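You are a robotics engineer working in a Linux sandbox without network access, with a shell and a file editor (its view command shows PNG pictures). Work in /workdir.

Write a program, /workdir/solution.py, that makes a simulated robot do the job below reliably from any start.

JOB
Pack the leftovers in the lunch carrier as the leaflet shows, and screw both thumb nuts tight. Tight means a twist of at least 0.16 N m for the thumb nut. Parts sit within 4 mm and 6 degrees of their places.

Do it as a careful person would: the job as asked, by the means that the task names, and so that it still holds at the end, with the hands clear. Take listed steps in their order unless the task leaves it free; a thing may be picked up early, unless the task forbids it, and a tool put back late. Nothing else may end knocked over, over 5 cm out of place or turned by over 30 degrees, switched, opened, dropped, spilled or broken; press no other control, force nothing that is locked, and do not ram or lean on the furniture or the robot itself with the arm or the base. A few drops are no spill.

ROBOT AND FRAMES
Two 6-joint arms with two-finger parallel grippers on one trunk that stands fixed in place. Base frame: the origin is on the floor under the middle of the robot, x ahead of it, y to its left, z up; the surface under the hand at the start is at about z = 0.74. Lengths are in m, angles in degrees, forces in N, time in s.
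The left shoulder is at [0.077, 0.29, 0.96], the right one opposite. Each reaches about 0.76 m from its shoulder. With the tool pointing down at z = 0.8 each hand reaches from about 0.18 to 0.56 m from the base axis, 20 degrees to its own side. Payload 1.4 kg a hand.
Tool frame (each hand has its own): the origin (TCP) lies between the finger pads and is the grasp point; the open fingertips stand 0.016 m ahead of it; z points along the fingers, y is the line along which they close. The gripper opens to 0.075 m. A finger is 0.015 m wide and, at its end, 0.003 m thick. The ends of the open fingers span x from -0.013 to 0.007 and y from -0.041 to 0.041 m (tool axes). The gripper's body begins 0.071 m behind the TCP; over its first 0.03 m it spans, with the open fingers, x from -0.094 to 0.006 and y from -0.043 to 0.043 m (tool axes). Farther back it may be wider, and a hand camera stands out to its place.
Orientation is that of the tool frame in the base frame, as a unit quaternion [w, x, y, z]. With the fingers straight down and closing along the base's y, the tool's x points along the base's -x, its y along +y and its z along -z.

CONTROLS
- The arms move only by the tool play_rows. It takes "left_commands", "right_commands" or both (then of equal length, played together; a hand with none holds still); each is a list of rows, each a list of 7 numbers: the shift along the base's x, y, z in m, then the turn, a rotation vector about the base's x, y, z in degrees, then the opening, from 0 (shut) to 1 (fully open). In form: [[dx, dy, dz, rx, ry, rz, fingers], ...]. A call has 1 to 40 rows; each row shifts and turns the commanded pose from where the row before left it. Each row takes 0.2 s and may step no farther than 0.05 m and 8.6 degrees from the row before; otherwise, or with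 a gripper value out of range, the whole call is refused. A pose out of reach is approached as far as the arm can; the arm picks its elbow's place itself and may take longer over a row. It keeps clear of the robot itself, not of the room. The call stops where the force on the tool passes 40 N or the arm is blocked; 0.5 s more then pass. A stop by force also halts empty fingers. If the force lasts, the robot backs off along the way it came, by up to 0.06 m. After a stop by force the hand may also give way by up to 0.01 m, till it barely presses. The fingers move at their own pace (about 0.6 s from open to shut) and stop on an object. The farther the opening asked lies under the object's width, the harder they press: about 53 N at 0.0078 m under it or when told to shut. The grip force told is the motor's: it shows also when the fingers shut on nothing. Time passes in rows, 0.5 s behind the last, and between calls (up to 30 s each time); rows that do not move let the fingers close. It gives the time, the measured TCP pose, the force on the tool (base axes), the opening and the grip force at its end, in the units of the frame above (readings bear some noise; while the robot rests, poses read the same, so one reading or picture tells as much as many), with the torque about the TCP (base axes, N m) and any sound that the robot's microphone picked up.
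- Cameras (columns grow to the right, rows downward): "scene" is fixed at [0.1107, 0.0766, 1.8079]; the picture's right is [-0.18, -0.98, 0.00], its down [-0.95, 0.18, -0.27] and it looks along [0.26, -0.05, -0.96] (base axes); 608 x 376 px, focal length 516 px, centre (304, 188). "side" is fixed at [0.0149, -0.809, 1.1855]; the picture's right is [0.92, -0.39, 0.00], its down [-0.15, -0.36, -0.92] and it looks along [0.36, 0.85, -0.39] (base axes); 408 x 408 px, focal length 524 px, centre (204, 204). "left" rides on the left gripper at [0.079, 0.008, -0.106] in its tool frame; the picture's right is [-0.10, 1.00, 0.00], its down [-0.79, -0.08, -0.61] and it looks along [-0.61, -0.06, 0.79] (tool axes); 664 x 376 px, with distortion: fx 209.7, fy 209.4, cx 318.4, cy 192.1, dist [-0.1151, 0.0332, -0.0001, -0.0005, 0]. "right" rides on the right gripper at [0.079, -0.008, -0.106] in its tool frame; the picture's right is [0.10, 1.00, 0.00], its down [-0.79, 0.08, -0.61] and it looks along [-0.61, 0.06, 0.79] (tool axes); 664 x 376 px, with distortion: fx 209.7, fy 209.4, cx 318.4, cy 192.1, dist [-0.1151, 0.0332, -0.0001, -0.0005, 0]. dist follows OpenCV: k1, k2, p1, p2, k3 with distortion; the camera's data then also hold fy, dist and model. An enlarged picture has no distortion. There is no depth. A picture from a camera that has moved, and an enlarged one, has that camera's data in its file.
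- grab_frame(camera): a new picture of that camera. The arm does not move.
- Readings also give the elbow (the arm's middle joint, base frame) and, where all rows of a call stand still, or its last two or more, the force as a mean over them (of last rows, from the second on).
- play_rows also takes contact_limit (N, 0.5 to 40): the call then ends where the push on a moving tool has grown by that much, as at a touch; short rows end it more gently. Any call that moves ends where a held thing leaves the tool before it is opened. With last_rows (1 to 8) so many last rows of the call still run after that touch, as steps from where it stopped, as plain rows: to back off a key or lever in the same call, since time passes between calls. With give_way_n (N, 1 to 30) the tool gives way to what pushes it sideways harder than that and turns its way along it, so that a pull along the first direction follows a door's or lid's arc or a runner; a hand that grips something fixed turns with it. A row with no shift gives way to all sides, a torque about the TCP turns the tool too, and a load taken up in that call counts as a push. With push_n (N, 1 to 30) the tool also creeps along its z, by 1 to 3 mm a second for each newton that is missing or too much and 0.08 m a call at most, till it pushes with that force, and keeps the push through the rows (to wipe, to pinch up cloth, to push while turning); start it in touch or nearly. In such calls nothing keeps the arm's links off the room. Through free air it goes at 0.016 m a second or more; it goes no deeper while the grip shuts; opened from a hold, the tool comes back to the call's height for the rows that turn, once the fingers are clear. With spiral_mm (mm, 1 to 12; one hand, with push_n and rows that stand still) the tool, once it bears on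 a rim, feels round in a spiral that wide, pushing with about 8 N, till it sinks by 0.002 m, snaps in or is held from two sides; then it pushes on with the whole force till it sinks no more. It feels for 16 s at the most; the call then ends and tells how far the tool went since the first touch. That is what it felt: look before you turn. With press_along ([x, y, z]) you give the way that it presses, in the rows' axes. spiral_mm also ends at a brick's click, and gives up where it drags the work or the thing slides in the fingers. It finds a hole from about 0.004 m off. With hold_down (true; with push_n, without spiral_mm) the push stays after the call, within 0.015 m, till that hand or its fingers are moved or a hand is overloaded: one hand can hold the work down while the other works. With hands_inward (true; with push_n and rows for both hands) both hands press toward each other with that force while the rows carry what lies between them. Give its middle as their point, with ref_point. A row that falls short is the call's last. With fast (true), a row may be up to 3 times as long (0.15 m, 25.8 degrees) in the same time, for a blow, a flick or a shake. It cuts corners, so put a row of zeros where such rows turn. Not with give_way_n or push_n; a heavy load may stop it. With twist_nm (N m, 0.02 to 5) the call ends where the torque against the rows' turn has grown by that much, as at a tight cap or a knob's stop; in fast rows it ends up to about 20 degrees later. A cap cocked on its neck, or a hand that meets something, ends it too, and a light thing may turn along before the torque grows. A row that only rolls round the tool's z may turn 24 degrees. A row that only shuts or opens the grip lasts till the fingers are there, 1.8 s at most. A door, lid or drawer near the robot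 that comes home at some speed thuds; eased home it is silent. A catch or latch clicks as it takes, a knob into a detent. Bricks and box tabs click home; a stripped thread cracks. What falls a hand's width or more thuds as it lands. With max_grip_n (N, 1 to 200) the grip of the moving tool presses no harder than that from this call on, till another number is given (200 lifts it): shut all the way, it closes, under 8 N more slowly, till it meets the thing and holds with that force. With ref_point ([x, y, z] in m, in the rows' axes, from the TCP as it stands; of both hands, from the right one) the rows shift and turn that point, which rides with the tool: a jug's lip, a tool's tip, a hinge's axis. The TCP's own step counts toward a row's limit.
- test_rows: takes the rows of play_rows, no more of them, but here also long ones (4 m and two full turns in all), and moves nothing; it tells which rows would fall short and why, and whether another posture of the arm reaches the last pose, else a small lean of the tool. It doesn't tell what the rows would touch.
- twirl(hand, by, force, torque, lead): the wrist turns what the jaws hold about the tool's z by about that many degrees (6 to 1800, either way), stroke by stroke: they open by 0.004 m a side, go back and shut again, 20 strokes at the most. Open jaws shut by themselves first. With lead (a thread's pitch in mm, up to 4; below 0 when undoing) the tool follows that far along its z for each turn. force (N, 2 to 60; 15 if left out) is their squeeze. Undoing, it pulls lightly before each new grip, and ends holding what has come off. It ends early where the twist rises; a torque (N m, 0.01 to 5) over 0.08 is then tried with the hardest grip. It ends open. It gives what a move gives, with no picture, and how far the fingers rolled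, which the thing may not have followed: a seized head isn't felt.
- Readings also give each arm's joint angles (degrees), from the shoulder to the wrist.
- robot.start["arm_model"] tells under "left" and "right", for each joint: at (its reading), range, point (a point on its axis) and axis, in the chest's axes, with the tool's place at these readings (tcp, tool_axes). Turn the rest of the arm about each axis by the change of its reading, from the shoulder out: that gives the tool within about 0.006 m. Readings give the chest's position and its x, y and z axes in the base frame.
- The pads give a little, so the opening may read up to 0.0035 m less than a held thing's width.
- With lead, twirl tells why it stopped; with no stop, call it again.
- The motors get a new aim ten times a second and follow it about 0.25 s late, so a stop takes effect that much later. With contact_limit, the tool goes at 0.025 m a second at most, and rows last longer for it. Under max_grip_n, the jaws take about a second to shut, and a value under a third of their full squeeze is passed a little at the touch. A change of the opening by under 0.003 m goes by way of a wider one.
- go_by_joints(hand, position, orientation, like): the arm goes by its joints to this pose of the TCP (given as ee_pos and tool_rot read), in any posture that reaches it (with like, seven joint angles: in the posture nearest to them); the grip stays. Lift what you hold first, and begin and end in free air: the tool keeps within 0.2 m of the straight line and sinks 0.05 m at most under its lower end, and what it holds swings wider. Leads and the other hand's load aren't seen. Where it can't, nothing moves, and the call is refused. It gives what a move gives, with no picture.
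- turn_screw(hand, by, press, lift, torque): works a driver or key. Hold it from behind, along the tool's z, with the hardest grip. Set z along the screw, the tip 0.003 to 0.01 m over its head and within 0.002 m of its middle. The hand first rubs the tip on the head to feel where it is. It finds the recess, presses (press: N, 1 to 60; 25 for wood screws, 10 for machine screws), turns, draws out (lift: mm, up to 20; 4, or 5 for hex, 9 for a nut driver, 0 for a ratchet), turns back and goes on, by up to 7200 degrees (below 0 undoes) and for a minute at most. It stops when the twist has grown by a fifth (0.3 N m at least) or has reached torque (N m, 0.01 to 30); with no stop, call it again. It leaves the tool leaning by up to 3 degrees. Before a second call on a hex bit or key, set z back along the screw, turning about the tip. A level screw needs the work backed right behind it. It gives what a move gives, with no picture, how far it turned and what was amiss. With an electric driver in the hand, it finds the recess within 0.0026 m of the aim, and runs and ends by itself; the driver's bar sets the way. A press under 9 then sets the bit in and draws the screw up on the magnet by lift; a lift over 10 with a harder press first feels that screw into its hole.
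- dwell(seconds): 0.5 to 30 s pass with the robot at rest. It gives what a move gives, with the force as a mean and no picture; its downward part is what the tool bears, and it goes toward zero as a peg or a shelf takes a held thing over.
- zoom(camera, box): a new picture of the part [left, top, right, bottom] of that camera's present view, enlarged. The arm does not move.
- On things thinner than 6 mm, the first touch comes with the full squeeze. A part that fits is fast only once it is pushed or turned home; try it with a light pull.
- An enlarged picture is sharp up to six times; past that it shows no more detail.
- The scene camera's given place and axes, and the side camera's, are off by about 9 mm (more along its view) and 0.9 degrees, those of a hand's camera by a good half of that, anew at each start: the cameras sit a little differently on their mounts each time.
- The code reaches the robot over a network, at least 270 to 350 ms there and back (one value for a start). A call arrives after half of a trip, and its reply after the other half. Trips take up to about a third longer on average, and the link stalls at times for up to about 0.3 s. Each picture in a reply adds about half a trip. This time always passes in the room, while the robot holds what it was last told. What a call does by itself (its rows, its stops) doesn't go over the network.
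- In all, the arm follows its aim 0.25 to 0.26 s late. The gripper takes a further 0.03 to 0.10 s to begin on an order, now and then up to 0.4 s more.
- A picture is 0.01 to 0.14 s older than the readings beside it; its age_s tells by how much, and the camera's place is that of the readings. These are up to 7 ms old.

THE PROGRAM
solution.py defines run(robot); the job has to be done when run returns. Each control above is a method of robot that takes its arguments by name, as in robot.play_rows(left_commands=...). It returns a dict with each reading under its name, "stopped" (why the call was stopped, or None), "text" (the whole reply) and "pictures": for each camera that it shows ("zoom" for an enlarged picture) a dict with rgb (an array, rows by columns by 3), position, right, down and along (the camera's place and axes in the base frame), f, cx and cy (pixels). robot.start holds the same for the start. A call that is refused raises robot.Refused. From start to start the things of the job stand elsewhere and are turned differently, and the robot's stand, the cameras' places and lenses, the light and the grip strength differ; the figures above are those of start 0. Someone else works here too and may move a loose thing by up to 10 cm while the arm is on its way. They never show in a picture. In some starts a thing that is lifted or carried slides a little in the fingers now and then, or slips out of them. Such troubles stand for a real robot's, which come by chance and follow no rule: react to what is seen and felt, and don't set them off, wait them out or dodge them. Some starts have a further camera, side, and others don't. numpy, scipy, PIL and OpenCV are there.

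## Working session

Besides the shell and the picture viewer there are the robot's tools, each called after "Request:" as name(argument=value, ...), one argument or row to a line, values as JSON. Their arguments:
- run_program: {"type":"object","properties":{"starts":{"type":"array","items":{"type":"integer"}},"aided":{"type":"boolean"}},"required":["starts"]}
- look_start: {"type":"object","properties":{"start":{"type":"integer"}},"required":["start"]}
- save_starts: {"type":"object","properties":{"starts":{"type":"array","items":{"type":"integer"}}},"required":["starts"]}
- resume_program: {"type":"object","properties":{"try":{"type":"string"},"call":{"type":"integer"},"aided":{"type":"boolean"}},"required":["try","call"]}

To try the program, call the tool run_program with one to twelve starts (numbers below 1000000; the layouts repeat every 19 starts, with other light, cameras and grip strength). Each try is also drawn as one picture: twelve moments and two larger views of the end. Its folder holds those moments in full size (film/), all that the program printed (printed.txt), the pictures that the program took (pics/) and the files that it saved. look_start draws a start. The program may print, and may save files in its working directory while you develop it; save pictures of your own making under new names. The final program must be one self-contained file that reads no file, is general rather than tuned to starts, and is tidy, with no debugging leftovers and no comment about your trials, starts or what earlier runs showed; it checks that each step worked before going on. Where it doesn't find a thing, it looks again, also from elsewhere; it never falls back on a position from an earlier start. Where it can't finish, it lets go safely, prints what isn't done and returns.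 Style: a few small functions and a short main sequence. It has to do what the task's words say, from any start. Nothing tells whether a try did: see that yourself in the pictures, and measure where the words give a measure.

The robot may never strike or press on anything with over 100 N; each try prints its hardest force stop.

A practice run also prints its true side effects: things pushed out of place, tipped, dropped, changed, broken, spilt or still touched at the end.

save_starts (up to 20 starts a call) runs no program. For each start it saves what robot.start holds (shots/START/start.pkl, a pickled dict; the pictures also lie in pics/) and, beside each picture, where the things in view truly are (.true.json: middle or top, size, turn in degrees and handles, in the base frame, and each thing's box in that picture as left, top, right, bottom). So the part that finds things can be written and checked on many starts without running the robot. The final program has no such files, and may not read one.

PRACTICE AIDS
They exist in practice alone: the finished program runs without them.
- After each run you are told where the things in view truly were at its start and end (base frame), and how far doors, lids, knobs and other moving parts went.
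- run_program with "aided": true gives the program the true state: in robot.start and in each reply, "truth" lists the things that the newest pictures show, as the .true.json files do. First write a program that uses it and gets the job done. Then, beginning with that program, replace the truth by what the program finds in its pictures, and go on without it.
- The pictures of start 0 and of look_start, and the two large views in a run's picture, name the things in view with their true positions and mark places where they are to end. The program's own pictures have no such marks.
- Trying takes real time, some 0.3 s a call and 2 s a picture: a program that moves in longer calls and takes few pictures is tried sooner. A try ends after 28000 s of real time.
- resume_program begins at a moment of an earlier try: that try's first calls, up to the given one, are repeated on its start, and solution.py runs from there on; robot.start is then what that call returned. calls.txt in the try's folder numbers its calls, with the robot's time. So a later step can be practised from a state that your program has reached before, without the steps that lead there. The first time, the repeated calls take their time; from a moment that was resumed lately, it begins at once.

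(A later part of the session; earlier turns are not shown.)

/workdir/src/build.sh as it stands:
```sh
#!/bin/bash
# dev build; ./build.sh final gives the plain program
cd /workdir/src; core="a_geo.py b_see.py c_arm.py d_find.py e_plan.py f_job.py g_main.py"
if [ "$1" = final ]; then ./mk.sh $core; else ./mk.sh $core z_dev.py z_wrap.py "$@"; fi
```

Request:
resume_program(
  try="025_start68",
  call=150,
  aided=true,
)

```text
start 68: the program ran to its end; ended at 747 s after 133 calls; force stops 0; side effects: none; picture: runs/026_start68/film.png
truly, at the start (base frame, m): carrier frame middle [0.526, 0.026, 0.821], turned -89.0 degrees; fried rice tier middle [0.456, 0.392, 0.762], turned 13.0 degrees; chicken tier middle [0.532, 0.215, 0.762], turned -88.0 degrees; broccoli tier middle [0.409, 0.225, 0.762], turned -93.0 degrees; inner lid middle [0.386, -0.066, 0.747], turned -82.0 degrees; inner lid middle [0.402, -0.241, 0.747], turned -84.0 degrees; carrier cover middle [0.529, -0.169, 0.762], turned 96.0 degrees; thumb nut middle [0.432, 0.043, 0.748], turned 62.0 degrees; thumb nut middle [0.412, 0.108, 0.748], turned 5.0 degrees; carrier leaflet middle [0.664, 0.041, 0.888], turned -91.0 degrees
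truly, at the end (base frame, m): carrier frame middle [0.49, -0.003, 0.821], turned -93.0 degrees; fried rice tier middle [0.49, -0.003, 0.772], turned -94.0 degrees; chicken tier middle [0.491, -0.003, 0.817], turned -93.0 degrees; broccoli tier middle [0.491, -0.003, 0.863], turned -94.0 degrees; inner lid middle [0.49, -0.004, 0.788], turned -70.0 degrees; inner lid middle [0.49, -0.004, 0.834], turned -59.0 degrees; carrier cover middle [0.529, -0.169, 0.762], turned 96.0 degrees; thumb nut middle [0.393, 0.036, 0.748], turned 61.0 degrees; thumb nut middle [0.412, 0.108, 0.748], turned 5.0 degrees; carrier leaflet middle [0.664, 0.041, 0.888], turned -91.0 degrees; window log middle [0.384, -0.71, 0.754], turned -92.0 degrees; short log middle [0.454, -0.58, 0.754], turned -3.0 degrees; door log middle [0.444, -0.71, 0.754], turned -87.0 degrees
97 Trouble: the green tier is not to be seen
```

Request:
resume_program(
  try="025_start68",
  call=366,
  aided=true,
)

```text
start 68: the program ran to its end; ended at 1341 s after 132 calls; force stops 0; side effects: none; picture: runs/027_start68/film.png
truly, at the start (base frame, m): carrier frame middle [0.526, 0.026, 0.821], turned -89.0 degrees; fried rice tier middle [0.456, 0.392, 0.762], turned 13.0 degrees; chicken tier middle [0.532, 0.215, 0.762], turned -88.0 degrees; broccoli tier middle [0.409, 0.225, 0.762], turned -93.0 degrees; inner lid middle [0.386, -0.066, 0.747], turned -82.0 degrees; inner lid middle [0.402, -0.241, 0.747], turned -84.0 degrees; carrier cover middle [0.529, -0.169, 0.762], turned 96.0 degrees; thumb nut middle [0.432, 0.043, 0.748], turned 62.0 degrees; thumb nut middle [0.412, 0.108, 0.748], turned 5.0 degrees; carrier leaflet middle [0.664, 0.041, 0.888], turned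 -91.0 degrees
truly, at the end (base frame, m): carrier frame middle [0.49, -0.003, 0.821], turned -93.0 degrees; fried rice tier middle [0.49, -0.003, 0.772], turned -94.0 degrees; chicken tier middle [0.491, -0.003, 0.817], turned -93.0 degrees; broccoli tier middle [0.49, -0.003, 0.863], turned -94.0 degrees; inner lid middle [0.49, -0.004, 0.788], turned -70.0 degrees; inner lid middle [0.49, -0.003, 0.834], turned -59.0 degrees; carrier cover middle [0.529, -0.169, 0.762], turned 96.0 degrees; thumb nut middle [0.393, 0.036, 0.748], turned 61.0 degrees; thumb nut middle [0.412, 0.108, 0.748], turned 5.0 degrees; carrier leaflet middle [0.664, 0.041, 0.888], turned -91.0 degrees; window log middle [0.384, -0.71, 0.754], turned -92.0 degrees; short log middle [0.454, -0.58, 0.754], turned -3.0 degrees; door log middle [0.444, -0.71, 0.754], turned -87.0 degrees
22 Trouble: no hand can take the yellow tier to the frame
```

```bash
cd /workdir; head -32 runs/026_start68/notes.txt | cut -c1-170; echo; head -45 runs/027_start68/notes.txt | cut -c1-170
```

```text
## 0 survey 
red tier [ 0.488 -0.007  0.751] 0
yellow tier [0.435 0.199 0.784] 1
green tier [  0.   0. -10.] 0
cover [ 0.526 -0.173  0.74 ] 0
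lid [ 0.488 -0.008  0.781] 1
lid [ 0.399 -0.245  0.74 ] 0
frame [ 0.488 -0.007  0.742] 0
nut [0.391 0.032 0.74 ] 0
nut [0.41  0.104 0.74 ] 0
## 29 pack yellow tier 
pack yellow tier left [0.005 0.047 0.043] 30
 36  500s at grip   err  -0.3   1.2  -1.5 r -0.1 -0.0  0.2 m 0 76 76 | z 0.784 t 0 xy [-54 206] y -96 est 0.7840 t 1.0 w 21.8
 39  503s lifted    err   1.5   0.8  -0.5 r  0.2 -0.7  1.0 m 77 | z 0.808 t 1 xy [-53 205] y -97 est 0.8105 t 0.5 w 4.5
 44  515s align     err   0.7  -1.9  -2.0 r -0.3 -0.5 -0.1 m 75 60 | z 0.917 t 1 xy [1 2] y -94 est 0.9176 t 0.6 w 4.4
 48  526s align     err   0.5   0.7   0.8 r -0.1 -0.2  0.1 m 77 67 | z 0.882 t 1 xy [-1  1] y -94 est 0.8834 t 0.3 w 4.4
 50  531s lower     err  -3.1  -0.8   3.9 r -0.3  4.7 -0.6 m 59 75 66 | z 0.858 t 6 xy [ 0 -1] y -94 est 0.8655 t 4.9 w 3.9
 59  552s align     err  -0.2   0.9  -0.6 r  0.3 -0.1  0.1 m 66 77 68 | z 0.880 t 1 xy [0 1] y -94 est 0.8820 t 0.2 w 3.9
 61  556s lower     err   0.4  -1.0   2.2 r -0.4  0.1 -0.1 m 77 65 | z 0.861 t 2 xy [1 0] y -94 est 0.8638 t 0.7 w 3.9
 63  562s lower     err  -0.6  -0.7   2.7 r -0.2  0.3 -0.2 m 81 72 | z 0.807 t 2 xy [ 0 -1] y -94 est 0.8092 t 0.7 w 3.9
 65  566s lower     err  -0.3  -0.7  -0.6 r -0.4  0.1 -0.2 m 82 75 | z 0.799 t 2 xy [0 0] y -94 est 0.8010 t 0.6 w 3.9
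 69  575s released  err   1.2  -0.0  -1.6 r  0.2 -1.0 -0.2 m 78 68 | z 0.795 t 0 xy [1 0] y -94 est 0.7949 t 0.8 w 21.8
## 69 pack lid 
pack lid right [-0.005  0.003  0.019] 30
 77  608s at grip   err  -0.9   2.8  -0.2 r -0.3 -0.5 -0.0 m 82 78 | z 0.740 t 0 xy [ -87 -238] y -84 est 0.7399 t 0.0 w 39.4
 80  612s lifted    err  -0.8   0.5  -0.6 r  0.1  0.5 -0.2 m 71 | z 0.763 t 1 xy [ -90 -237] y -85 est 0.7642 t 0.4 w 16.3
 87  628s align     err  -0.6   1.6  -0.8 r  0.0  0.1  0.2 m 57 57 65 | z 0.918 t 0 xy [-1  1] y -58 est 0.9188 t 0.2 w 16.3
 91  640s align     err  -0.5  -1.1   0.3 r -0.2  0.2  0.2 m 56 56 70 | z 0.847 t 0 xy [ 0 -1] y -59 est 0.8479 t 0.5 w 16.3
 93  644s lower     err  -0.1   0.5  -1.5 r  0.1  0.0  0.1 m 65 64 | z 0.827 t 0 xy [0 0] y -59 est 0.8270 t 0.2 w 16.3
 97  652s released  err  -0.6  -0.9  -1.1 r  0.2  0.1  0.1 m 70 59 | z 0.827 t 0 xy [ 0 -1] y -59 est 0.8274 t 0.1 w 40.5
## 97 pack green tier 
97 Trouble: the green tier is not to be seen

## 0 survey 
red tier [ 0.488 -0.007  0.75 ] 0
yellow tier [0.46  0.198 0.765] 39
green tier [0.396 0.218 0.74 ] 0
cover [ 0.525 -0.174  0.74 ] 0
lid [ 0.487 -0.008  0.781] 1
lid [ 0.398 -0.245  0.74 ] 0
frame [ 0.487 -0.008  0.74 ] 0
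nut [0.39  0.032 0.74 ] 0
nut [0.41  0.104 0.74 ] 0
## 3 pack yellow tier 
pack green tier left [0.004 0.047 0.044] 20
 10 1002s at grip   err  -0.3  -0.4  -0.0 r -0.1 -0.0 -0.0 m 87 72 73 | z 0.740 t 0 xy [-93 224] y -92 est 0.7400 t 0.0 w 21.7
 13 1006s lifted    err  -1.6  -0.9  -0.3 r -1.7  0.4  0.2 m 78 | z 0.765 t 0 xy [-100  225] y -92 est 0.7652 t 0.5 w 4.4
shift green tier left [0.38  0.341]
 22 1033s released  err   0.4  -0.6   0.9 r -0.1  0.3 -0.2 m 75 71 | z 0.740 t 0 xy [-110  344] y 87 est 0.7409 t 0.3 w 22.2
22 Trouble: no hand can take the yellow tier to the frame
pack yellow tier left [0.005 0.047 0.043] 30
 33 1078s at grip   err  -1.9   1.4   0.4 r -0.4 -0.1  0.3 m 81 79 79 | z 0.740 t 0 xy [-21 202] y -79 est 0.7400 t 0.0 w 22.2
 36 1081s lifted    err   1.0   1.2  -0.4 r  0.6  0.0  1.2 m 78 | z 0.764 t 1 xy [-21 203] y -78 est 0.7647 t 0.5 w 4.1
 41 1094s align     err   0.2   0.5  -1.7 r -0.4  0.2 -0.2 m 77 59 60 | z 0.916 t 1 xy [-1  0] y -94 est 0.9168 t 0.4 w 4.1
 44 1102s align     err   0.6   0.0   0.1 r  0.0 -0.2  0.4 m 76 65 | z 0.883 t 1 xy [0 0] y -94 est 0.8816 t 0.1 w 4.1
 46 1106s lower     err  -0.5  -6.7  12.0 r -1.9 -0.0 -0.1 m 75 64 | z 0.871 t 3 xy [5 0] y -94 est 0.8725 t 1.8 w 4.1
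 58 1137s align     err  -0.6  -0.4  -0.5 r -0.2 -0.0 -0.2 m 67 77 65 | z 0.880 t 1 xy [-1  1] y -94 est 0.8810 t 0.2 w 4.1
 60 1142s lower     err   0.0  -1.3   2.5 r -0.7  0.2  0.2 m 73 64 | z 0.862 t 2 xy [0 0] y -94 est 0.8630 t 0.7 w 4.1
 62 1148s lower     err  -0.4  -0.7  -0.1 r -0.3 -0.1 -0.5 m 79 71 | z 0.805 t 1 xy [0 0] y -94 est 0.8054 t 0.3 w 4.1
 64 1152s lower     err  -0.2   0.1  -0.4 r -0.2 -0.2  0.1 m 79 72 | z 0.800 t 1 xy [0 0] y -94 est 0.8001 t 0.2 w 4.1
 68 1161s released  err   1.1   0.4  -1.1 r  0.9 -0.9  0.4 m 80 70 | z 0.795 t 0 xy [0 0] y -93 est 0.7944 t 1.2 w 22.1
## 68 pack lid 
pack lid right [-0.005  0.003  0.019] 30
 76 1195s at grip   err  -0.8  -0.5  -0.6 r  0.2 -0.2  0.2 m 82 76 | z 0.740 t 0 xy [ -88 -238] y -84 est 0.7400 t 0.0 w 39.6
 79 1198s lifted    err  -0.2   0.2  -0.7 r  0.1  0.2  0.2 m 73 | z 0.763 t 1 xy [ -91 -239] y -84 est 0.7644 t 0.9 w 16.2
 86 1217s align     err  -1.6   1.3  -3.2 r -0.1  0.8  0.6 m 56 57 65 | z 0.915 t 1 xy [-2  1] y -58 est 0.9153 t 1.0 w 16.2
 92 1233s align     err  -0.2   0.6  -0.6 r  0.2  0.1  0.1 m 55 55 68 | z 0.847 t 0 xy [0 0] y -58 est 0.8459 t 0.2 w 16.2
 94 1238s lower     err   0.6  -1.0  -1.4 r -0.0 -0.1 -0.1 m 65 62 | z 0.827 t 0 xy [ 1 -1] y -59 est 0.8260 t 0.1 w 16.2
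 98 1245s released  err  -0.5  -0.3  -1.2 r  0.1  0.2 -0.0 m 72 59 | z 0.827 t 0 xy [0 0] y -59 est 0.8263 t 0.3 w 40.2
## 98 pack green tier 
pack green tier left [-0.005 -0.047  0.043] 30
107 1276s at grip   err  -1.4   1.0   0.4 r -0.1 -0.3  0.0 m 71 74 | z 0.740 t 0 xy [-110  344] y 87 est 0.7400 t 0.0 w 22.4
110 1279s lifted    err  -0.9  -0.4  -0.5 r  0.2  0.5  0.1 m 73 | z 0.764 t 1 xy [-113  344] y 88 est 0.7656 t 1.1 w 4.2
117 1304s align     err   0.2   0.5  -5.1 r  0.1 -1.5 -0.5 m 67 65 | z 0.911 t 2 xy [0 0] y -95 est 0.9133 t 1.7 w 4.1
124 1322s align     err   0.6  -0.5  -0.9 r  0.0 -0.2 -0.1 m 69 73 71 | z 0.880 t 1 xy [-1 -1] y -94 est 0.8806 t 0.3 w 4.1
126 1327s lower     err   1.4   1.4   0.8 r  0.2 -0.1  0.1 m 76 67 | z 0.861 t 1 xy [ 1 -1] y -94 est 0.8613 t 0.3 w 4.1
128 1332s lower     err   0.6   0.9   0.1 r  0.2 -0.2 -0.2 m 82 69 | z 0.846 t 1 xy [0 0] y -94 est 0.8461 t 0.4 w 4.1
132 1340s released  err  -0.2   0.3  -2.1 r  0.6  0.3 -0.2 m 77 67 | z 0.841 t 0 xy [0 0] y -94 est 0.8389 t 0.6 w 22.3
```

```bash
cd /workdir/src; ./build.sh; tail -3 ../solution.py
```

```text
def run(robot):
    try: _run(Recorder(robot))
    finally: dev_dump()
```

Request:
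run_program(
  starts=[76,78,79,80,81,85,87,88,89,90,92,94],
  aided=true,
)

```text
start 76: the program ran to its end; ended at 1535 s after 459 calls; force stops 0; side effects: none; picture: runs/028_start76/film.png
truly, at the start (base frame, m): carrier frame middle [0.464, -0.01, 0.821], turned -90.0 degrees; fried rice tier middle [0.415, 0.344, 0.762], turned -118.0 degrees; chicken tier middle [0.481, 0.159, 0.762], turned -85.0 degrees; broccoli tier middle [0.354, 0.155, 0.762], turned -96.0 degrees; inner lid middle [0.329, -0.133, 0.747], turned -153.0 degrees; inner lid middle [0.435, -0.341, 0.747], turned -47.0 degrees; carrier cover middle [0.468, -0.17, 0.762], turned -93.0 degrees; thumb nut middle [0.315, 0.007, 0.748], turned -41.0 degrees; thumb nut middle [0.372, 0.045, 0.748], turned -174.0 degrees; carrier leaflet middle [0.613, -0.014, 0.888], turned -89.0 degrees
truly, at the end (base frame, m): carrier frame middle [0.462, -0.011, 0.821], turned -98.0 degrees; fried rice tier middle [0.462, -0.011, 0.771], turned 83.0 degrees; chicken tier middle [0.462, -0.011, 0.817], turned -98.0 degrees; broccoli tier middle [0.463, -0.011, 0.862], turned -98.0 degrees; inner lid middle [0.463, -0.011, 0.788], turned 94.0 degrees; inner lid middle [0.462, -0.012, 0.833], turned -40.0 degrees; carrier cover middle [0.462, -0.011, 0.906], turned -97.0 degrees; thumb nut middle [0.454, -0.071, 0.896], turned 18.0 degrees; thumb nut middle [0.47, 0.048, 0.897], turned 118.0 degrees; short log middle [0.404, -0.63, 0.754], turned -3.0 degrees; window log middle [0.334, -0.76, 0.754], turned -92.0 degrees; door log middle [0.394, -0.76, 0.754], turned -87.0 degrees; window log middle [0.459, -0.76, 0.754], turned -88.0 degrees
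459 Done.

start 78: the program ran to its end; ended at 1360 s after 417 calls; force stops 0; side effects: none; picture: runs/028_start78/film.png
truly, at the start (base frame, m): carrier frame middle [0.47, 0.037, 0.821], turned -89.0 degrees; fried rice tier middle [0.472, 0.434, 0.762], turned -82.0 degrees; chicken tier middle [0.532, 0.215, 0.762], turned -88.0 degrees; broccoli tier middle [0.389, 0.2, 0.762], turned -95.0 degrees; inner lid middle [0.392, -0.122, 0.747], turned 82.0 degrees; inner lid middle [0.387, -0.33, 0.747], turned -57.0 degrees; carrier cover middle [0.515, -0.128, 0.762], turned -94.0 degrees; thumb nut middle [0.562, 0.353, 0.748], turned 74.0 degrees; thumb nut middle [0.377, 0.361, 0.748], turned 114.0 degrees; carrier leaflet middle [0.664, 0.06, 0.888], turned -89.0 degrees
truly, at the end (base frame, m): carrier frame middle [0.467, 0.042, 0.821], turned -99.0 degrees; fried rice tier middle [0.468, 0.042, 0.771], turned 81.0 degrees; chicken tier middle [0.468, 0.042, 0.817], turned -99.0 degrees; broccoli tier middle [0.467, 0.042, 0.862], turned -99.0 degrees; inner lid middle [0.467, 0.042, 0.788], turned 104.0 degrees; inner lid middle [0.468, 0.041, 0.833], turned -6.0 degrees; carrier cover middle [0.467, 0.042, 0.906], turned -99.0 degrees; thumb nut middle [0.459, -0.017, 0.897], turned 20.0 degrees; thumb nut middle [0.476, 0.102, 0.896], turned 156.0 degrees; window log middle [0.384, -0.71, 0.754], turned -92.0 degrees; short log middle [0.454, -0.58, 0.754], turned -3.0 degrees; door log middle [0.444, -0.71, 0.754], turned -87.0 degrees
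417 Done.

start 79: the program ran to its end; ended at 1730 s after 546 calls; force stops 0; side effects: none; picture: runs/028_start79/film.png
truly, at the start (base frame, m): carrier frame middle [0.514, 0.09, 0.821], turned -90.0 degrees; fried rice tier middle [0.518, 0.449, 0.762], turned -19.0 degrees; chicken tier middle [0.527, 0.288, 0.762], turned -89.0 degrees; broccoli tier middle [0.394, 0.252, 0.762], turned -96.0 degrees; inner lid middle [0.386, -0.035, 0.747], turned -93.0 degrees; inner lid middle [0.497, -0.272, 0.747], turned 105.0 degrees; carrier cover middle [0.532, -0.088, 0.762], turned -86.0 degrees; thumb nut middle [0.392, 0.406, 0.748], turned -94.0 degrees; thumb nut middle [0.405, -0.162, 0.748], turned -19.0 degrees; carrier leaflet middle [0.658, 0.09, 0.888], turned -90.0 degrees
truly, at the end (base frame, m): carrier frame middle [0.426, 0.003, 0.821], turned -103.0 degrees; fried rice tier middle [0.426, 0.003, 0.771], turned -102.0 degrees; chicken tier middle [0.427, 0.003, 0.817], turned -103.0 degrees; broccoli tier middle [0.427, 0.003, 0.862], turned -103.0 degrees; inner lid middle [0.426, 0.003, 0.788], turned -60.0 degrees; inner lid middle [0.428, 0.004, 0.833], turned 108.0 degrees; carrier cover middle [0.427, 0.003, 0.906], turned -103.0 degrees; thumb nut middle [0.413, -0.056, 0.896], turned -47.0 degrees; thumb nut middle [0.439, 0.061, 0.897], turned -63.0 degrees; window log middle [0.384, -0.66, 0.754], turned -92.0 degrees; short log middle [0.454, -0.53, 0.754], turned -3.0 degrees; door log middle [0.444, -0.66, 0.754], turned -87.0 degrees; window log middle [0.509, -0.66, 0.754], turned -88.0 degrees
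546 Done.

start 80: the program ran to its end; ended at 1440 s after 437 calls; force stops 0; side effects: none; picture: runs/028_start80/film.png
truly, at the start (base frame, m): carrier frame middle [0.464, -0.01, 0.821], turned -90.0 degrees; fried rice tier middle [0.412, 0.354, 0.762], turned 163.0 degrees; chicken tier middle [0.48, 0.165, 0.762], turned -86.0 degrees; broccoli tier middle [0.355, 0.191, 0.762], turned -98.0 degrees; inner lid middle [0.34, -0.152, 0.747], turned -98.0 degrees; inner lid middle [0.407, -0.342, 0.747], turned -76.0 degrees; carrier cover middle [0.475, -0.182, 0.762], turned -86.0 degrees; thumb nut middle [0.379, -0.027, 0.748], turned 7.0 degrees; thumb nut middle [0.313, 0.032, 0.748], turned -45.0 degrees; carrier leaflet middle [0.616, -0.021, 0.888], turned -90.0 degrees
truly, at the end (base frame, m): carrier frame middle [0.465, -0.006, 0.821], turned -99.0 degrees; fried rice tier middle [0.465, -0.007, 0.771], turned 81.0 degrees; chicken tier middle [0.465, -0.006, 0.817], turned -99.0 degrees; broccoli tier middle [0.464, -0.006, 0.862], turned -99.0 degrees; inner lid middle [0.465, -0.007, 0.788], turned -77.0 degrees; inner lid middle [0.465, -0.006, 0.833], turned -42.0 degrees; carrier cover middle [0.465, -0.007, 0.906], turned -99.0 degrees; thumb nut middle [0.455, -0.065, 0.897], turned 57.0 degrees; thumb nut middle [0.474, 0.053, 0.896], turned 28.0 degrees; short log middle [0.404, -0.63, 0.754], turned -3.0 degrees; window log middle [0.334, -0.76, 0.754], turned -92.0 degrees; door log middle [0.394, -0.76, 0.754], turned -87.0 degrees; window log middle [0.459, -0.76, 0.754], turned -88.0 degrees
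23 Trouble: the red tier is not where it was
437 Done.

start 81: the program ran to its end; ended at 1558 s after 476 calls; force stops 0; side effects: none; picture: runs/028_start81/film.png
truly, at the start (base frame, m): carrier frame middle [0.464, -0.01, 0.821], turned -90.0 degrees; fried rice tier middle [0.558, 0.354, 0.762], turned -44.0 degrees; chicken tier middle [0.482, 0.165, 0.762], turned -88.0 degrees; broccoli tier middle [0.357, 0.187, 0.762], turned -83.0 degrees; inner lid middle [0.339, -0.138, 0.747], turned -94.0 degrees; inner lid middle [0.415, -0.36, 0.747], turned 118.0 degrees; carrier cover middle [0.475, -0.211, 0.762], turned -90.0 degrees; thumb nut middle [0.347, -0.045, 0.748], turned 107.0 degrees; thumb nut middle [0.297, 0.017, 0.748], turned 169.0 degrees; carrier leaflet middle [0.608, -0.01, 0.888], turned -90.0 degrees
truly, at the end (base frame, m): carrier frame middle [0.464, -0.007, 0.821], turned -97.0 degrees; fried rice tier middle [0.464, -0.007, 0.771], turned -97.0 degrees; chicken tier middle [0.464, -0.007, 0.817], turned -97.0 degrees; broccoli tier middle [0.464, -0.006, 0.862], turned -97.0 degrees; inner lid middle [0.464, -0.007, 0.788], turned -72.0 degrees; inner lid middle [0.464, -0.008, 0.833], turned 140.0 degrees; carrier cover middle [0.463, -0.007, 0.906], turned -97.0 degrees; thumb nut middle [0.456, -0.066, 0.897], turned 70.0 degrees; thumb nut middle [0.471, 0.053, 0.896], turned -109.0 degrees; short log middle [0.404, -0.63, 0.754], turned -3.0 degrees; window log middle [0.334, -0.76, 0.754], turned -92.0 degrees; door log middle [0.394, -0.76, 0.754], turned -87.0 degrees; window log middle [0.459, -0.76, 0.754], turned -88.0 degrees
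107 Trouble: the yellow tier is not where it was
476 Done.

start 85: the program ran to its end; ended at 1831 s after 560 calls; force stops 0; side effects: none; picture: runs/028_start85/film.png
truly, at the start (base frame, m): carrier frame middle [0.521, -0.01, 0.821], turned -87.0 degrees; fried rice tier middle [0.5, 0.369, 0.762], turned 180.0 degrees; chicken tier middle [0.529, 0.175, 0.762], turned -85.0 degrees; broccoli tier middle [0.389, 0.162, 0.762], turned -99.0 degrees; inner lid middle [0.377, -0.135, 0.747], turned 92.0 degrees; inner lid middle [0.444, -0.397, 0.747], turned -49.0 degrees; carrier cover middle [0.532, -0.221, 0.762], turned -89.0 degrees; thumb nut middle [0.382, 0.058, 0.748], turned 176.0 degrees; thumb nut middle [0.418, -0.018, 0.748], turned 60.0 degrees; carrier leaflet middle [0.663, -0.039, 0.888], turned -89.0 degrees
truly, at the end (base frame, m): carrier frame middle [0.475, 0.001, 0.821], turned -104.0 degrees; fried rice tier middle [0.475, 0.0, 0.771], turned 76.0 degrees; chicken tier middle [0.475, 0.001, 0.817], turned -104.0 degrees; broccoli tier middle [0.474, 0.001, 0.862], turned -104.0 degrees; inner lid middle [0.475, 0.0, 0.788], turned 108.0 degrees; inner lid middle [0.476, 0.001, 0.833], turned -47.0 degrees; carrier cover middle [0.474, 0.0, 0.906], turned -104.0 degrees; thumb nut middle [0.489, 0.059, 0.896], turned 144.0 degrees; thumb nut middle [0.461, -0.058, 0.897], turned -26.0 degrees; short log middle [0.454, -0.63, 0.754], turned -3.0 degrees; window log middle [0.384, -0.76, 0.754], turned -92.0 degrees; door log middle [0.444, -0.76, 0.754], turned -87.0 degrees
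469 Trouble: the left arm was stopped: stopped in row 11 (left hand): the held thing left the tool; the commanded pose is now the measured one
560 Done.

start 87: the program ran to its end; ended at 1928 s after 584 calls; force stops 0; side effects: none; picture: runs/028_start87/film.png
truly, at the start (base frame, m): carrier frame middle [0.526, 0.026, 0.821], turned -89.0 degrees; fried rice tier middle [0.456, 0.392, 0.762], turned 13.0 degrees; chicken tier middle [0.532, 0.215, 0.762], turned -88.0 degrees; broccoli tier middle [0.409, 0.225, 0.762], turned -93.0 degrees; inner lid middle [0.386, -0.066, 0.747], turned -82.0 degrees; inner lid middle [0.402, -0.241, 0.747], turned -84.0 degrees; carrier cover middle [0.529, -0.169, 0.762], turned 96.0 degrees; thumb nut middle [0.432, 0.043, 0.748], turned 62.0 degrees; thumb nut middle [0.412, 0.108, 0.748], turned 5.0 degrees; carrier leaflet middle [0.664, 0.041, 0.888], turned -91.0 degrees
truly, at the end (base frame, m): carrier frame middle [0.488, 0.003, 0.821], turned -102.0 degrees; fried rice tier middle [0.488, 0.003, 0.771], turned -102.0 degrees; chicken tier middle [0.489, 0.003, 0.817], turned -102.0 degrees; broccoli tier middle [0.489, 0.004, 0.862], turned -102.0 degrees; inner lid middle [0.489, 0.003, 0.788], turned -79.0 degrees; inner lid middle [0.488, 0.004, 0.833], turned -67.0 degrees; carrier cover middle [0.488, 0.002, 0.906], turned 78.0 degrees; thumb nut middle [0.475, -0.056, 0.896], turned 133.0 degrees; thumb nut middle [0.501, 0.062, 0.897], turned -65.0 degrees; window log middle [0.384, -0.71, 0.754], turned -92.0 degrees; short log middle [0.454, -0.58, 0.754], turned -3.0 degrees; door log middle [0.444, -0.71, 0.754], turned -87.0 degrees
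23 Trouble: the nut is not where it was
40 Trouble: the left arm was stopped: stopped in row 1 (left hand): the held thing left the tool; the commanded pose is now the measured one
248 Trouble: the green tier slipped
584 Done.

start 88: the program ran to its end; ended at 1492 s after 470 calls; force stops 0; side effects: none; picture: runs/028_start88/film.png
truly, at the start (base frame, m): carrier frame middle [0.464, 0.09, 0.821], turned -90.0 degrees; fried rice tier middle [0.478, 0.448, 0.762], turned 72.0 degrees; chicken tier middle [0.482, 0.265, 0.762], turned -88.0 degrees; broccoli tier middle [0.351, 0.277, 0.762], turned -98.0 degrees; inner lid middle [0.344, -0.087, 0.747], turned -88.0 degrees; inner lid middle [0.372, -0.285, 0.747], turned 105.0 degrees; carrier cover middle [0.472, -0.071, 0.762], turned -90.0 degrees; thumb nut middle [0.302, 0.166, 0.748], turned -65.0 degrees; thumb nut middle [0.604, -0.183, 0.748], turned 156.0 degrees; carrier leaflet middle [0.61, 0.087, 0.888], turned -90.0 degrees
truly, at the end (base frame, m): carrier frame middle [0.392, 0.046, 0.821], turned -105.0 degrees; fried rice tier middle [0.392, 0.045, 0.771], turned -105.0 degrees; chicken tier middle [0.393, 0.045, 0.817], turned -105.0 degrees; broccoli tier middle [0.391, 0.046, 0.862], turned 75.0 degrees; inner lid middle [0.392, 0.046, 0.788], turned -87.0 degrees; inner lid middle [0.393, 0.044, 0.833], turned 150.0 degrees; carrier cover middle [0.392, 0.046, 0.906], turned -105.0 degrees; thumb nut middle [0.376, -0.012, 0.897], turned -52.0 degrees; thumb nut middle [0.408, 0.104, 0.896], turned -168.0 degrees; window log middle [0.334, -0.66, 0.754], turned -92.0 degrees; short log middle [0.404, -0.53, 0.754], turned -3.0 degrees; door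 log middle [0.394, -0.66, 0.754], turned -87.0 degrees; window log middle [0.459, -0.66, 0.754], turned -88.0 degrees
255 Trouble: the right arm does not reach
470 Done.

start 89: the program ran to its end; ended at 1480 s after 447 calls; force stops 0; side effects: none; picture: runs/028_start89/film.png
truly, at the start (base frame, m): carrier frame middle [0.474, 0.007, 0.821], turned -94.0 degrees; fried rice tier middle [0.56, 0.343, 0.762], turned 75.0 degrees; chicken tier middle [0.49, 0.175, 0.762], turned 90.0 degrees; broccoli tier middle [0.337, 0.193, 0.762], turned -105.0 degrees; inner lid middle [0.331, -0.209, 0.747], turned 107.0 degrees; inner lid middle [0.396, -0.355, 0.747], turned -153.0 degrees; carrier cover middle [0.462, -0.182, 0.762], turned -84.0 degrees; thumb nut middle [0.328, 0.072, 0.748], turned 132.0 degrees; thumb nut middle [0.315, -0.015, 0.748], turned 101.0 degrees; carrier leaflet middle [0.608, -0.01, 0.888], turned -90.0 degrees
truly, at the end (base frame, m): carrier frame middle [0.475, 0.007, 0.821], turned -106.0 degrees; fried rice tier middle [0.474, 0.007, 0.771], turned -107.0 degrees; chicken tier middle [0.475, 0.007, 0.817], turned 74.0 degrees; broccoli tier middle [0.474, 0.007, 0.862], turned -106.0 degrees; inner lid middle [0.474, 0.008, 0.788], turned 150.0 degrees; inner lid middle [0.475, 0.007, 0.833], turned -110.0 degrees; carrier cover middle [0.474, 0.006, 0.906], turned -106.0 degrees; thumb nut middle [0.491, 0.065, 0.896], turned 166.0 degrees; thumb nut middle [0.458, -0.05, 0.897], turned 37.0 degrees; short log middle [0.404, -0.63, 0.754], turned -3.0 degrees; window log middle [0.334, -0.76, 0.754], turned -92.0 degrees; door log middle [0.394, -0.76, 0.754], turned -87.0 degrees; window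 log middle [0.459, -0.76, 0.754], turned -88.0 degrees
447 Done.

start 90: the program ran to its end; ended at 1304 s after 430 calls; force stops 2, the hardest at 40 N; side effects: none; picture: runs/028_start90/film.png
truly, at the start (base frame, m): carrier frame middle [0.464, -0.01, 0.821], turned -90.0 degrees; fried rice tier middle [0.414, 0.398, 0.762], turned -20.0 degrees; chicken tier middle [0.482, 0.173, 0.762], turned -93.0 degrees; broccoli tier middle [0.341, 0.164, 0.762], turned -94.0 degrees; inner lid middle [0.34, -0.158, 0.747], turned -89.0 degrees; inner lid middle [0.363, -0.28, 0.747], turned -91.0 degrees; carrier cover middle [0.479, -0.187, 0.762], turned -89.0 degrees; thumb nut middle [0.349, -0.013, 0.748], turned 38.0 degrees; thumb nut middle [0.426, 0.282, 0.748], turned 5.0 degrees; carrier leaflet middle [0.608, -0.01, 0.888], turned -90.0 degrees
truly, at the end (base frame, m): carrier frame middle [0.504, 0.006, 0.821], turned -110.0 degrees; fried rice tier middle [0.504, 0.006, 0.772], turned -110.0 degrees; chicken tier middle [0.504, 0.006, 0.817], turned -110.0 degrees; broccoli tier middle [0.503, 0.006, 0.863], turned -110.0 degrees; inner lid middle [0.503, 0.006, 0.788], turned -79.0 degrees; inner lid middle [0.504, 0.005, 0.834], turned -52.0 degrees; carrier cover middle [0.504, 0.006, 0.906], turned -110.0 degrees; thumb nut middle [0.483, -0.051, 0.899], turned 2.0 degrees; thumb nut middle [0.524, 0.062, 0.898], turned -124.0 degrees; short log middle [0.404, -0.63, 0.754], turned -3.0 degrees; window log middle [0.334, -0.76, 0.754], turned -92.0 degrees; door log middle [0.394, -0.76, 0.754], turned -87.0 degrees; window log middle [0.459, -0.76, 0.754], turned -88.0 degrees
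168 Trouble: the cover is not where it was
226 Trouble: the left arm was stopped: stopped in row 6 (left hand): the force on the tool passed its limit at 40 N (the readings are from after the stop); the commanded pose is now the measured one
238 Trouble: the left arm was stopped: stopped in row 6 (left hand): the force on the tool passed its limit at 40 N (the readings are from after the stop); the commanded pose is now the measured one
353 Trouble: the left arm was stopped: stopped in row 6 (left hand): the held thing left the tool; the commanded pose is now the measured one
373 Trouble: the left arm was stopped: stopped in row 1 (left hand): the held thing left the tool; the commanded pose is now the measured one
394 Trouble: the left arm was stopped: stopped in row 7 (left hand): the held thing left the tool; the commanded pose is now the measured one
418 Trouble: the fingers missed the nut
424 Trouble: no hand has room to turn the nut
427 Trouble: no hand has room to turn the nut
430 Trouble: no hand has room to turn the nut
430 Not done: tightening nut 2, tightening nut 1, tightening nut 2

start 92: the program ran to its end; ended at 1515 s after 473 calls; force stops 0; side effects: none; picture: runs/028_start92/film.png
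truly, at the start (base frame, m): carrier frame middle [0.462, -0.024, 0.821], turned -93.0 degrees; fried rice tier middle [0.329, 0.363, 0.762], turned 152.0 degrees; chicken tier middle [0.481, 0.2, 0.762], turned -92.0 degrees; broccoli tier middle [0.348, 0.144, 0.762], turned -90.0 degrees; inner lid middle [0.304, -0.13, 0.747], turned 53.0 degrees; inner lid middle [0.318, -0.339, 0.747], turned 35.0 degrees; carrier cover middle [0.471, -0.192, 0.762], turned -90.0 degrees; thumb nut middle [0.311, -0.018, 0.748], turned 115.0 degrees; thumb nut middle [0.367, -0.235, 0.748], turned -76.0 degrees; carrier leaflet middle [0.617, 0.007, 0.888], turned -90.0 degrees; short log middle [0.404, -0.63, 0.754], turned -3.0 degrees
truly, at the end (base frame, m): carrier frame middle [0.461, -0.023, 0.821], turned -96.0 degrees; fried rice tier middle [0.461, -0.023, 0.771], turned 84.0 degrees; chicken tier middle [0.461, -0.023, 0.817], turned -96.0 degrees; broccoli tier middle [0.461, -0.023, 0.862], turned -96.0 degrees; inner lid middle [0.462, -0.022, 0.788], turned -56.0 degrees; inner lid middle [0.461, -0.024, 0.833], turned -31.0 degrees; carrier cover middle [0.461, -0.024, 0.906], turned -96.0 degrees; thumb nut middle [0.455, -0.083, 0.897], turned 64.0 degrees; thumb nut middle [0.468, 0.036, 0.896], turned 22.0 degrees; short log middle [0.404, -0.63, 0.754], turned -3.0 degrees; window log middle [0.334, -0.76, 0.754], turned -92.0 degrees; door log middle [0.394, -0.76, 0.754], turned -87.0 degrees; window log middle [0.459, -0.76, 0.754], turned -88.0 degrees
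165 Trouble: the right arm was stopped: stopped in row 7 (right hand): the held thing left the tool; the commanded pose is now the measured one
473 Done.

start 94: the program ran to its end; ended at 1526 s after 477 calls; force stops 0; side effects: none; picture: runs/028_start94/film.png
truly, at the start (base frame, m): carrier frame middle [0.464, -0.01, 0.821], turned -90.0 degrees; fried rice tier middle [0.488, 0.34, 0.762], turned -72.0 degrees; chicken tier middle [0.479, 0.16, 0.762], turned -94.0 degrees; broccoli tier middle [0.344, 0.176, 0.762], turned -100.0 degrees; inner lid middle [0.343, -0.161, 0.747], turned 168.0 degrees; inner lid middle [0.377, -0.334, 0.747], turned -158.0 degrees; carrier cover middle [0.475, -0.186, 0.762], turned -89.0 degrees; thumb nut middle [0.342, 0.362, 0.748], turned 157.0 degrees; thumb nut middle [0.325, 0.034, 0.748], turned 1.0 degrees; carrier leaflet middle [0.608, -0.01, 0.888], turned -90.0 degrees
truly, at the end (base frame, m): carrier frame middle [0.465, -0.009, 0.821], turned -104.0 degrees; fried rice tier middle [0.465, -0.009, 0.771], turned -104.0 degrees; chicken tier middle [0.465, -0.009, 0.817], turned -104.0 degrees; broccoli tier middle [0.465, -0.008, 0.862], turned -104.0 degrees; inner lid middle [0.465, -0.009, 0.788], turned 63.0 degrees; inner lid middle [0.465, -0.01, 0.833], turned -98.0 degrees; carrier cover middle [0.465, -0.01, 0.906], turned -104.0 degrees; thumb nut middle [0.45, -0.068, 0.896], turned -140.0 degrees; thumb nut middle [0.479, 0.049, 0.897], turned -43.0 degrees; short log middle [0.404, -0.63, 0.754], turned -3.0 degrees; window log middle [0.334, -0.76, 0.754], turned -92.0 degrees; door log middle [0.394, -0.76, 0.754], turned -87.0 degrees; window log middle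 [0.459, -0.76, 0.754], turned -88.0 degrees
477 Done.
```

```bash
cd /workdir; awk '{n=($1=="##"||$1=="!")?$2:$1} n+0>=160 && n+0<=430' runs/028_start90/notes.txt | cut -c1-175
```

```text
163  438s released  err  -0.2   1.0  -1.3 r -0.3 -0.3 -0.4 m 76 69 | z 0.841 t 0 xy [0 1] y -90 est 0.8394 t 0.5 w 22.6
## 163 pack cover 
168 Trouble: the cover is not where it was
179  492s at grip   err   0.7   0.1   0.6 r -0.2 -0.0  0.2 m 86 71 69 | z 0.740 t 0 xy [ -19 -218] y -94 est 0.7400 t 0.1 w 40.1
182  496s lifted    err   0.6  -0.3   0.8 r -0.2 -0.0  0.1 m 65 | z 0.759 t 1 xy [ -23 -218] y -94 est 0.7606 t 1.2 w 14.0
186  504s align     err  -0.2   0.5  -2.2 r  0.1  0.4 -0.0 m 68 75 | z 0.915 t 1 xy [-1  1] y -90 est 0.9160 t 0.3 w 14.0
188  508s align     err  -0.4  -0.0  -0.4 r -0.1 -0.1 -0.1 m 66 72 | z 0.909 t 0 xy [0 0] y -90 est 0.9098 t 0.2 w 14.0
190  513s lower     err  -0.1  -0.4   1.0 r -0.1 -0.2  0.1 m 66 68 | z 0.890 t 1 xy [0 1] y -90 est 0.8902 t 0.3 w 14.0
194  521s released  err   0.1  -0.5  -1.2 r  0.2 -0.3  0.0 m 70 71 | z 0.884 t 0 xy [0 1] y -90 est 0.8833 t 0.3 w 40.1
## 194 pack nut 
200  545s at grip   err  -0.8   1.2  -0.0 r -0.2  0.0 -0.0 m 85 84 | z 0.740 t 0 xy [-115   -3] y 38 est 0.7400 t 0.0 w 38.2
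203  548s lifted    err   0.1   0.5  -0.3 r -0.7 -0.4 -0.1 m 83 | z 0.761 t 1 xy [-118   -5] y 38 est 0.7608 t 1.2 w 24.6
209  560s align     err  -0.4   0.3  -2.1 r -0.2  0.4  0.2 m 68 88 69 | z 0.916 t 1 xy [ -1 -60] y 23 est 0.9160 t 0.4 w 24.6
212  568s align     err   0.5   0.1  -0.8 r -0.2  0.1  0.1 m 87 69 | z 0.910 t 1 xy [  0 -61] y 23 est 0.9093 t 0.2 w 24.6
214  572s lower     err  -0.4   1.2  -1.1 r -0.4 -0.1 -0.1 m 85 69 | z 0.895 t 0 xy [  0 -60] y 22 est 0.8940 t 0.3 w 24.5
218  580s released  err  -0.0  -0.2  -0.6 r -0.1 -0.3 -0.0 m 83 70 | z 0.895 t 0 xy [  0 -60] y 22 est 0.8945 t 0.3 w 38.3
## 218 pack nut 
  ! 226 play_rows stopped in row 6 (left hand): the force on the tool passed its limit at 40 N (the readings are from after the stop); the commanded pose is now the measured o
226 Trouble: the left arm was stopped: stopped in row 6 (left hand): the force on the tool passed its limit at 40 N (the readings are from after the stop); the commanded pose 
  ! 238 play_rows stopped in row 6 (left hand): the force on the tool passed its limit at 40 N (the readings are from after the stop); the commanded pose is now the measured o
238 Trouble: the left arm was stopped: stopped in row 6 (left hand): the force on the tool passed its limit at 40 N (the readings are from after the stop); the commanded pose 
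249  677s at grip   err  -3.6  -1.3  -4.5 r  0.4 -0.6  0.2 m 86 83 82 | z 0.740 t 0 xy [-38 292] y 5 est 0.7400 t 0.0 w 38.5
252  680s lifted    err  -0.1  -0.8  -5.7 r -1.6  2.1  0.3 m 79 | z 0.763 t 2 xy [-39 290] y 5 est 0.7632 t 2.8 w 24.7
256  693s align     err   0.0  -2.3  -2.2 r -0.2  0.3 -0.0 m 78 71 | z 0.916 t 1 xy [-2 62] y -115 est 0.9161 t 0.5 w 24.7
261  707s align     err   0.3  -0.5  -3.4 r -0.3  0.1 -0.3 m 84 71 | z 0.907 t 1 xy [ 0 61] y -115 est 0.9069 t 0.4 w 24.7
263  711s lower     err   0.9   0.4  -0.9 r -0.4 -0.1 -0.2 m 79 72 | z 0.895 t 0 xy [ 0 60] y -114 est 0.8944 t 0.4 w 24.6
267  720s released  err   0.6  -0.2  -0.5 r  0.2  0.8 -0.0 m 81 72 | z 0.895 t 0 xy [ 0 60] y -113 est 0.8948 t 0.9 w 38.8
## 267 g 0 0.0018
272  741s play 5.3  m 87 69 | z 0.895 t 0 xy [  0 -60] y 22 est 0.8946 t 0.1 w 38.3
274  745s play 5.3  m 85 68 | z 0.895 t 0 xy [  0 -60] y 22 est 0.8946 t 0.1 w 38.3
275  750s at grip   err   1.4   0.5   0.5 r -0.3  0.2  0.4 | z 0.895 t 0 xy [  0 -60] y 22 est 0.8946 t 0.1 w 38.3
276 fwd  -2.0  1.4 -1.4 hd -0.0 w 23.5 Tz 0.13 | 0.895 -67 fr [0.464, -0.01] -90 cov 0 
278 fwd  -0.8  1.6  0.7 hd -0.1 w 23.0 Tz 0.10 | 0.895 -157 fr [0.464, -0.01] -90 cov 0 
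280 fwd  -0.1  1.2  0.2 hd -0.1 w 23.5 Tz 0.02 | 0.894 113 fr [0.464, -0.01] -90 cov 0 
282 fwd   0.6  1.5 -0.4 hd -0.1 w 23.7 Tz 0.11 | 0.894 23 fr [0.464, -0.01] -90 cov 0 
284  789s play 4.6  m 83 65 | z 0.894 t 0 xy [  0 -60] y 23 est 0.8937 t 0.1 w 38.5
285 fwd  -0.6  1.8  0.3 hd -0.1 w 23.1 Tz 0.12 | 0.894 -68 fr [0.464, -0.01] -90 cov 0 
287 fwd   0.3  1.4 -0.9 hd 0.0 w 23.6 Tz 0.13 | 0.894 -157 fr [0.464, -0.01] -90 cov 0 
289 fwd  -0.2  1.6 -0.9 hd -0.4 w 23.3 Tz 0.12 | 0.893 112 fr [0.464, -0.01] -90 cov 0 
291 fwd  -1.1  1.7 -0.5 hd -0.4 w 23.4 Tz 0.16 | 0.893 22 fr [0.464, -0.01] -90 cov 0 
293  830s play 3.6  m 83 65 | z 0.893 t 0 xy [  0 -60] y 22 est 0.8928 t 0.1 w 38.4
294 fwd  -0.2  1.4 -0.8 hd -0.2 w 23.4 Tz 0.12 | 0.893 -68 fr [0.464, -0.01] -90 cov 0 
296 fwd  -0.5  1.3 -1.4 hd -0.5 w 23.3 Tz 0.13 | 0.893 -158 fr [0.464, -0.01] -90 cov 0 
298 fwd   0.6  2.0 -0.7 hd -0.7 w 23.5 Tz 0.13 | 0.892 111 fr [0.464, -0.01] -90 cov 0 
300 fwd  -0.2  1.5 -0.2 hd -0.2 w 23.4 Tz 0.16 | 0.892 22 fr [0.464, -0.01] -90 cov 0 
302  871s play 2.6  m 83 66 | z 0.892 t 0 xy [ -1 -60] y 22 est 0.8917 t 0.1 w 38.3
303 fwd  -0.5  1.9  0.9 hd -0.6 w 23.3 Tz 0.14 | 0.892 -69 fr [0.464, -0.01] -90 cov 0 
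305 fwd  -1.0  1.5 -1.0 hd -0.3 w 23.3 Tz 0.11 | 0.892 -158 fr [0.464, -0.01] -90 cov 0 
307 fwd   0.2  1.4 -0.3 hd -0.7 w 23.5 Tz 0.14 | 0.891 112 fr [0.464, -0.01] -90 cov 0 
309 fwd  -0.2  1.7 -1.1 hd -0.3 w 23.4 Tz 0.13 | 0.891 22 fr [0.464, -0.01] -90 cov 0 
311  913s play 1.6  m 81 65 | z 0.891 t 0 xy [ -1 -60] y 22 est 0.8907 t 0.1 w 38.5
312  913s play 1.6  m 80 65 | z 0.891 t 0 xy [ -1 -60] y 22 est 0.8907 t 0.2 w 38.5
## 313 g 1
317  934s play 4.9  m 73 60 | z 0.895 t 0 xy [ 0 60] y -113 est 0.8944 t 0.1 w 38.8
320  941s play 5.0  m 48 84 59 | z 0.895 t 0 xy [ 0 60] y -113 est 0.8945 t 0.5 w 38.8
321  946s at grip   err  -1.5   0.5  -0.2 r  0.2 -0.2 -0.2 | z 0.895 t 0 xy [ 0 60] y -113 est 0.8945 t 0.5 w 38.8
322 fwd  -2.9 -5.0  2.6 hd -90.9 w 23.5 Tz 0.11 | 0.895 156 fr [0.464, -0.01] -91 cov 0 
324 fwd  -2.6 -0.0  0.4 hd -91.3 w 23.5 Tz 0.14 | 0.895 66 fr [0.464, -0.009] -91 cov 0 
326 fwd  -2.7 -0.3  1.1 hd -91.1 w 23.3 Tz 0.14 | 0.894 -24 fr [0.464, -0.009] -91 cov 0 
328 fwd  -2.6  7.3 -1.1 hd -90.2 w 23.4 Tz 0.05 | 0.894 -113 fr [0.464, -0.009] -91 cov 0 
330  984s play 4.1  m 74 60 | z 0.894 t 0 xy [ 1 60] y -110 est 0.8936 t 0.5 w 38.7
331 fwd  -3.3 -3.7  0.4 hd -91.5 w 23.0 Tz 0.12 | 0.894 156 fr [0.464, -0.009] -91 cov 0 
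333 fwd  -1.6  7.3 -0.6 hd -90.4 w 23.7 Tz -0.01 | 0.894 67 fr [0.465, -0.009] -92 cov 0 
335 fwd  -1.1  9.7 -1.3 hd -89.6 w 23.5 Tz 0.00 | 0.893 -20 fr [0.465, -0.008] -93 cov 0 
337 fwd   1.1  9.7 -0.3 hd -89.5 w 23.6 Tz 0.09 | 0.893 -110 fr [0.466, -0.007] -95 cov 0 
339 1022s play 3.2  m 56 77 60 | z 0.893 t 0 xy [ 5 59] y -111 est 0.8928 t 0.6 w 38.2
340 fwd  -2.9  8.3 -0.2 hd -92.9 w 23.3 Tz 0.03 | 0.893 155 fr [0.466, -0.006] -95 cov 0 
342 fwd   0.1 16.5 -9.0 hd -91.7 w 23.1 Tz 0.03 | 0.893 68 fr [0.468, -0.004] -98 cov 0 
344 fwd   2.2 17.2 -7.4 hd -91.2 w 23.1 Tz 0.06 | 0.892 -19 fr [0.47, -0.004] -99 cov 0 
346 fwd   2.5 -1.3  3.0 hd -93.1 w 23.8 Tz 0.07 | 0.892 -112 fr [0.47, -0.004] -99 cov 0 
348 1059s play 3.2  m 63 49 | z 0.892 t 0 xy [ 9 60] y -112 est 0.8927 t 0.5 w 37.3
349 fwd   1.7  7.7  2.5 hd -92.6 w 23.3 Tz 0.05 | 0.892 156 fr [0.47, -0.004] -99 cov 0 
351 fwd   1.3 14.6 -0.9 hd -91.5 w 23.1 Tz 0.09 | 0.892 67 fr [0.47, -0.004] -100 cov 0 
  ! 353 play_rows stopped in row 6 (left hand): the held thing left the tool; the commanded pose is now the measured one []
353 Trouble: the left arm was stopped: stopped in row 6 (left hand): the held thing left the tool; the commanded pose is now the measured one
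364 1109s play 2.7  m 0 62 54 | z 0.892 t 0 xy [15 58] y 158 est 0.8923 t 0.4 w 37.5
369 1123s play 2.7  m 82 55 | z 0.892 t 0 xy [15 58] y 158 est 0.8922 t 0.6 w 37.5
370 1128s at grip   err  -1.3   0.5  -0.5 r -0.2 -0.3 -0.1 | z 0.892 t 0 xy [15 58] y 158 est 0.8922 t 0.6 w 37.5
371 fwd  -0.0 -1.5  1.5 hd -89.8 w 23.4 Tz 0.11 | 0.892 67 fr [0.475, -0.002] -105 cov 0 
  ! 373 play_rows stopped in row 1 (left hand): the held thing left the tool; the commanded pose is now the measured one []
373 Trouble: the left arm was stopped: stopped in row 1 (left hand): the held thing left the tool; the commanded pose is now the measured one
383 1162s play 2.3  m 0 68 50 | z 0.892 t 0 xy [18 57] y 59 est 0.8918 t 0.5 w 37.7
386 1169s play 1.5  m 46 81 58 | z 0.892 t 0 xy [18 57] y 59 est 0.8910 t 0.9 w 37.7
387 1174s at grip   err  -1.9  -1.0  -1.1 r  0.2 -0.3 -0.0 | z 0.892 t 0 xy [18 57] y 59 est 0.8910 t 0.9 w 37.7
388 fwd  -1.3 -5.5  3.3 hd -92.6 w 23.5 Tz 0.12 | 0.891 -26 fr [0.476, 0.0] -107 cov 0 
390 fwd  -1.3 11.7  0.4 hd -88.8 w 23.6 Tz 0.01 | 0.891 -113 fr [0.48, -0.001] -104 cov 0 
392 fwd   2.1  7.5  1.5 hd -88.8 w 23.5 Tz 0.07 | 0.891 162 fr [0.487, -0.002] -101 cov 0 
  ! 394 play_rows stopped in row 7 (left hand): the held thing left the tool; the commanded pose is now the measured one []
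394 Trouble: the left arm was stopped: stopped in row 7 (left hand): the held thing left the tool; the commanded pose is now the measured one
405 1233s play 1.4  m 0 81 55 | z 0.891 t 0 xy [15 58] y -154 est 0.8909 t 1.3 w 37.8
407 1237s play 1.5  m 79 55 | z 0.891 t 0 xy [15 58] y -154 est 0.8909 t 1.4 w 37.8
408 1242s at grip   err  -0.3   0.9  -0.5 r  0.3 -0.1  0.0 | z 0.891 t 0 xy [15 58] y -154 est 0.8909 t 1.4 w 37.8
409 fwd  -1.1 -3.8  4.0 hd -90.5 w 23.5 Tz 0.05 | 0.891 113 fr [0.493, 0.0] -105 cov 0 
411 fwd  -1.4 -1.2  3.2 hd -91.1 w 23.5 Tz 0.05 | 0.891 21 fr [0.493, 0.0] -106 cov 0 
413 fwd   1.6 11.1  0.4 hd -87.8 w 23.2 Tz 0.02 | 0.890 -65 fr [0.497, 0.002] -105 cov 0 
415 fwd   5.1 10.3 -0.7 hd -86.8 w 23.8 Tz 0.03 | 0.890 -143 fr [0.503, 0.001] -104 cov 0 
417 1278s play 0.3  m 51 61 54 | z 0.890 t 0 xy [14 58] y -148 est 0.8897 t 1.5 w 37.6
418 fwd  -11.3  8.5 -2.5 hd -85.3 w 0.0 Tz 0.04 | 0.892 -128 fr [0.506, 0.004] -109 cov 2 
418 Trouble: the fingers missed the nut
424 Trouble: no hand has room to turn the nut
427 Trouble: no hand has room to turn the nut
430 Trouble: no hand has room to turn the nut
430 Not done: tightening nut 2, tightening nut 1, tightening nut 2
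```

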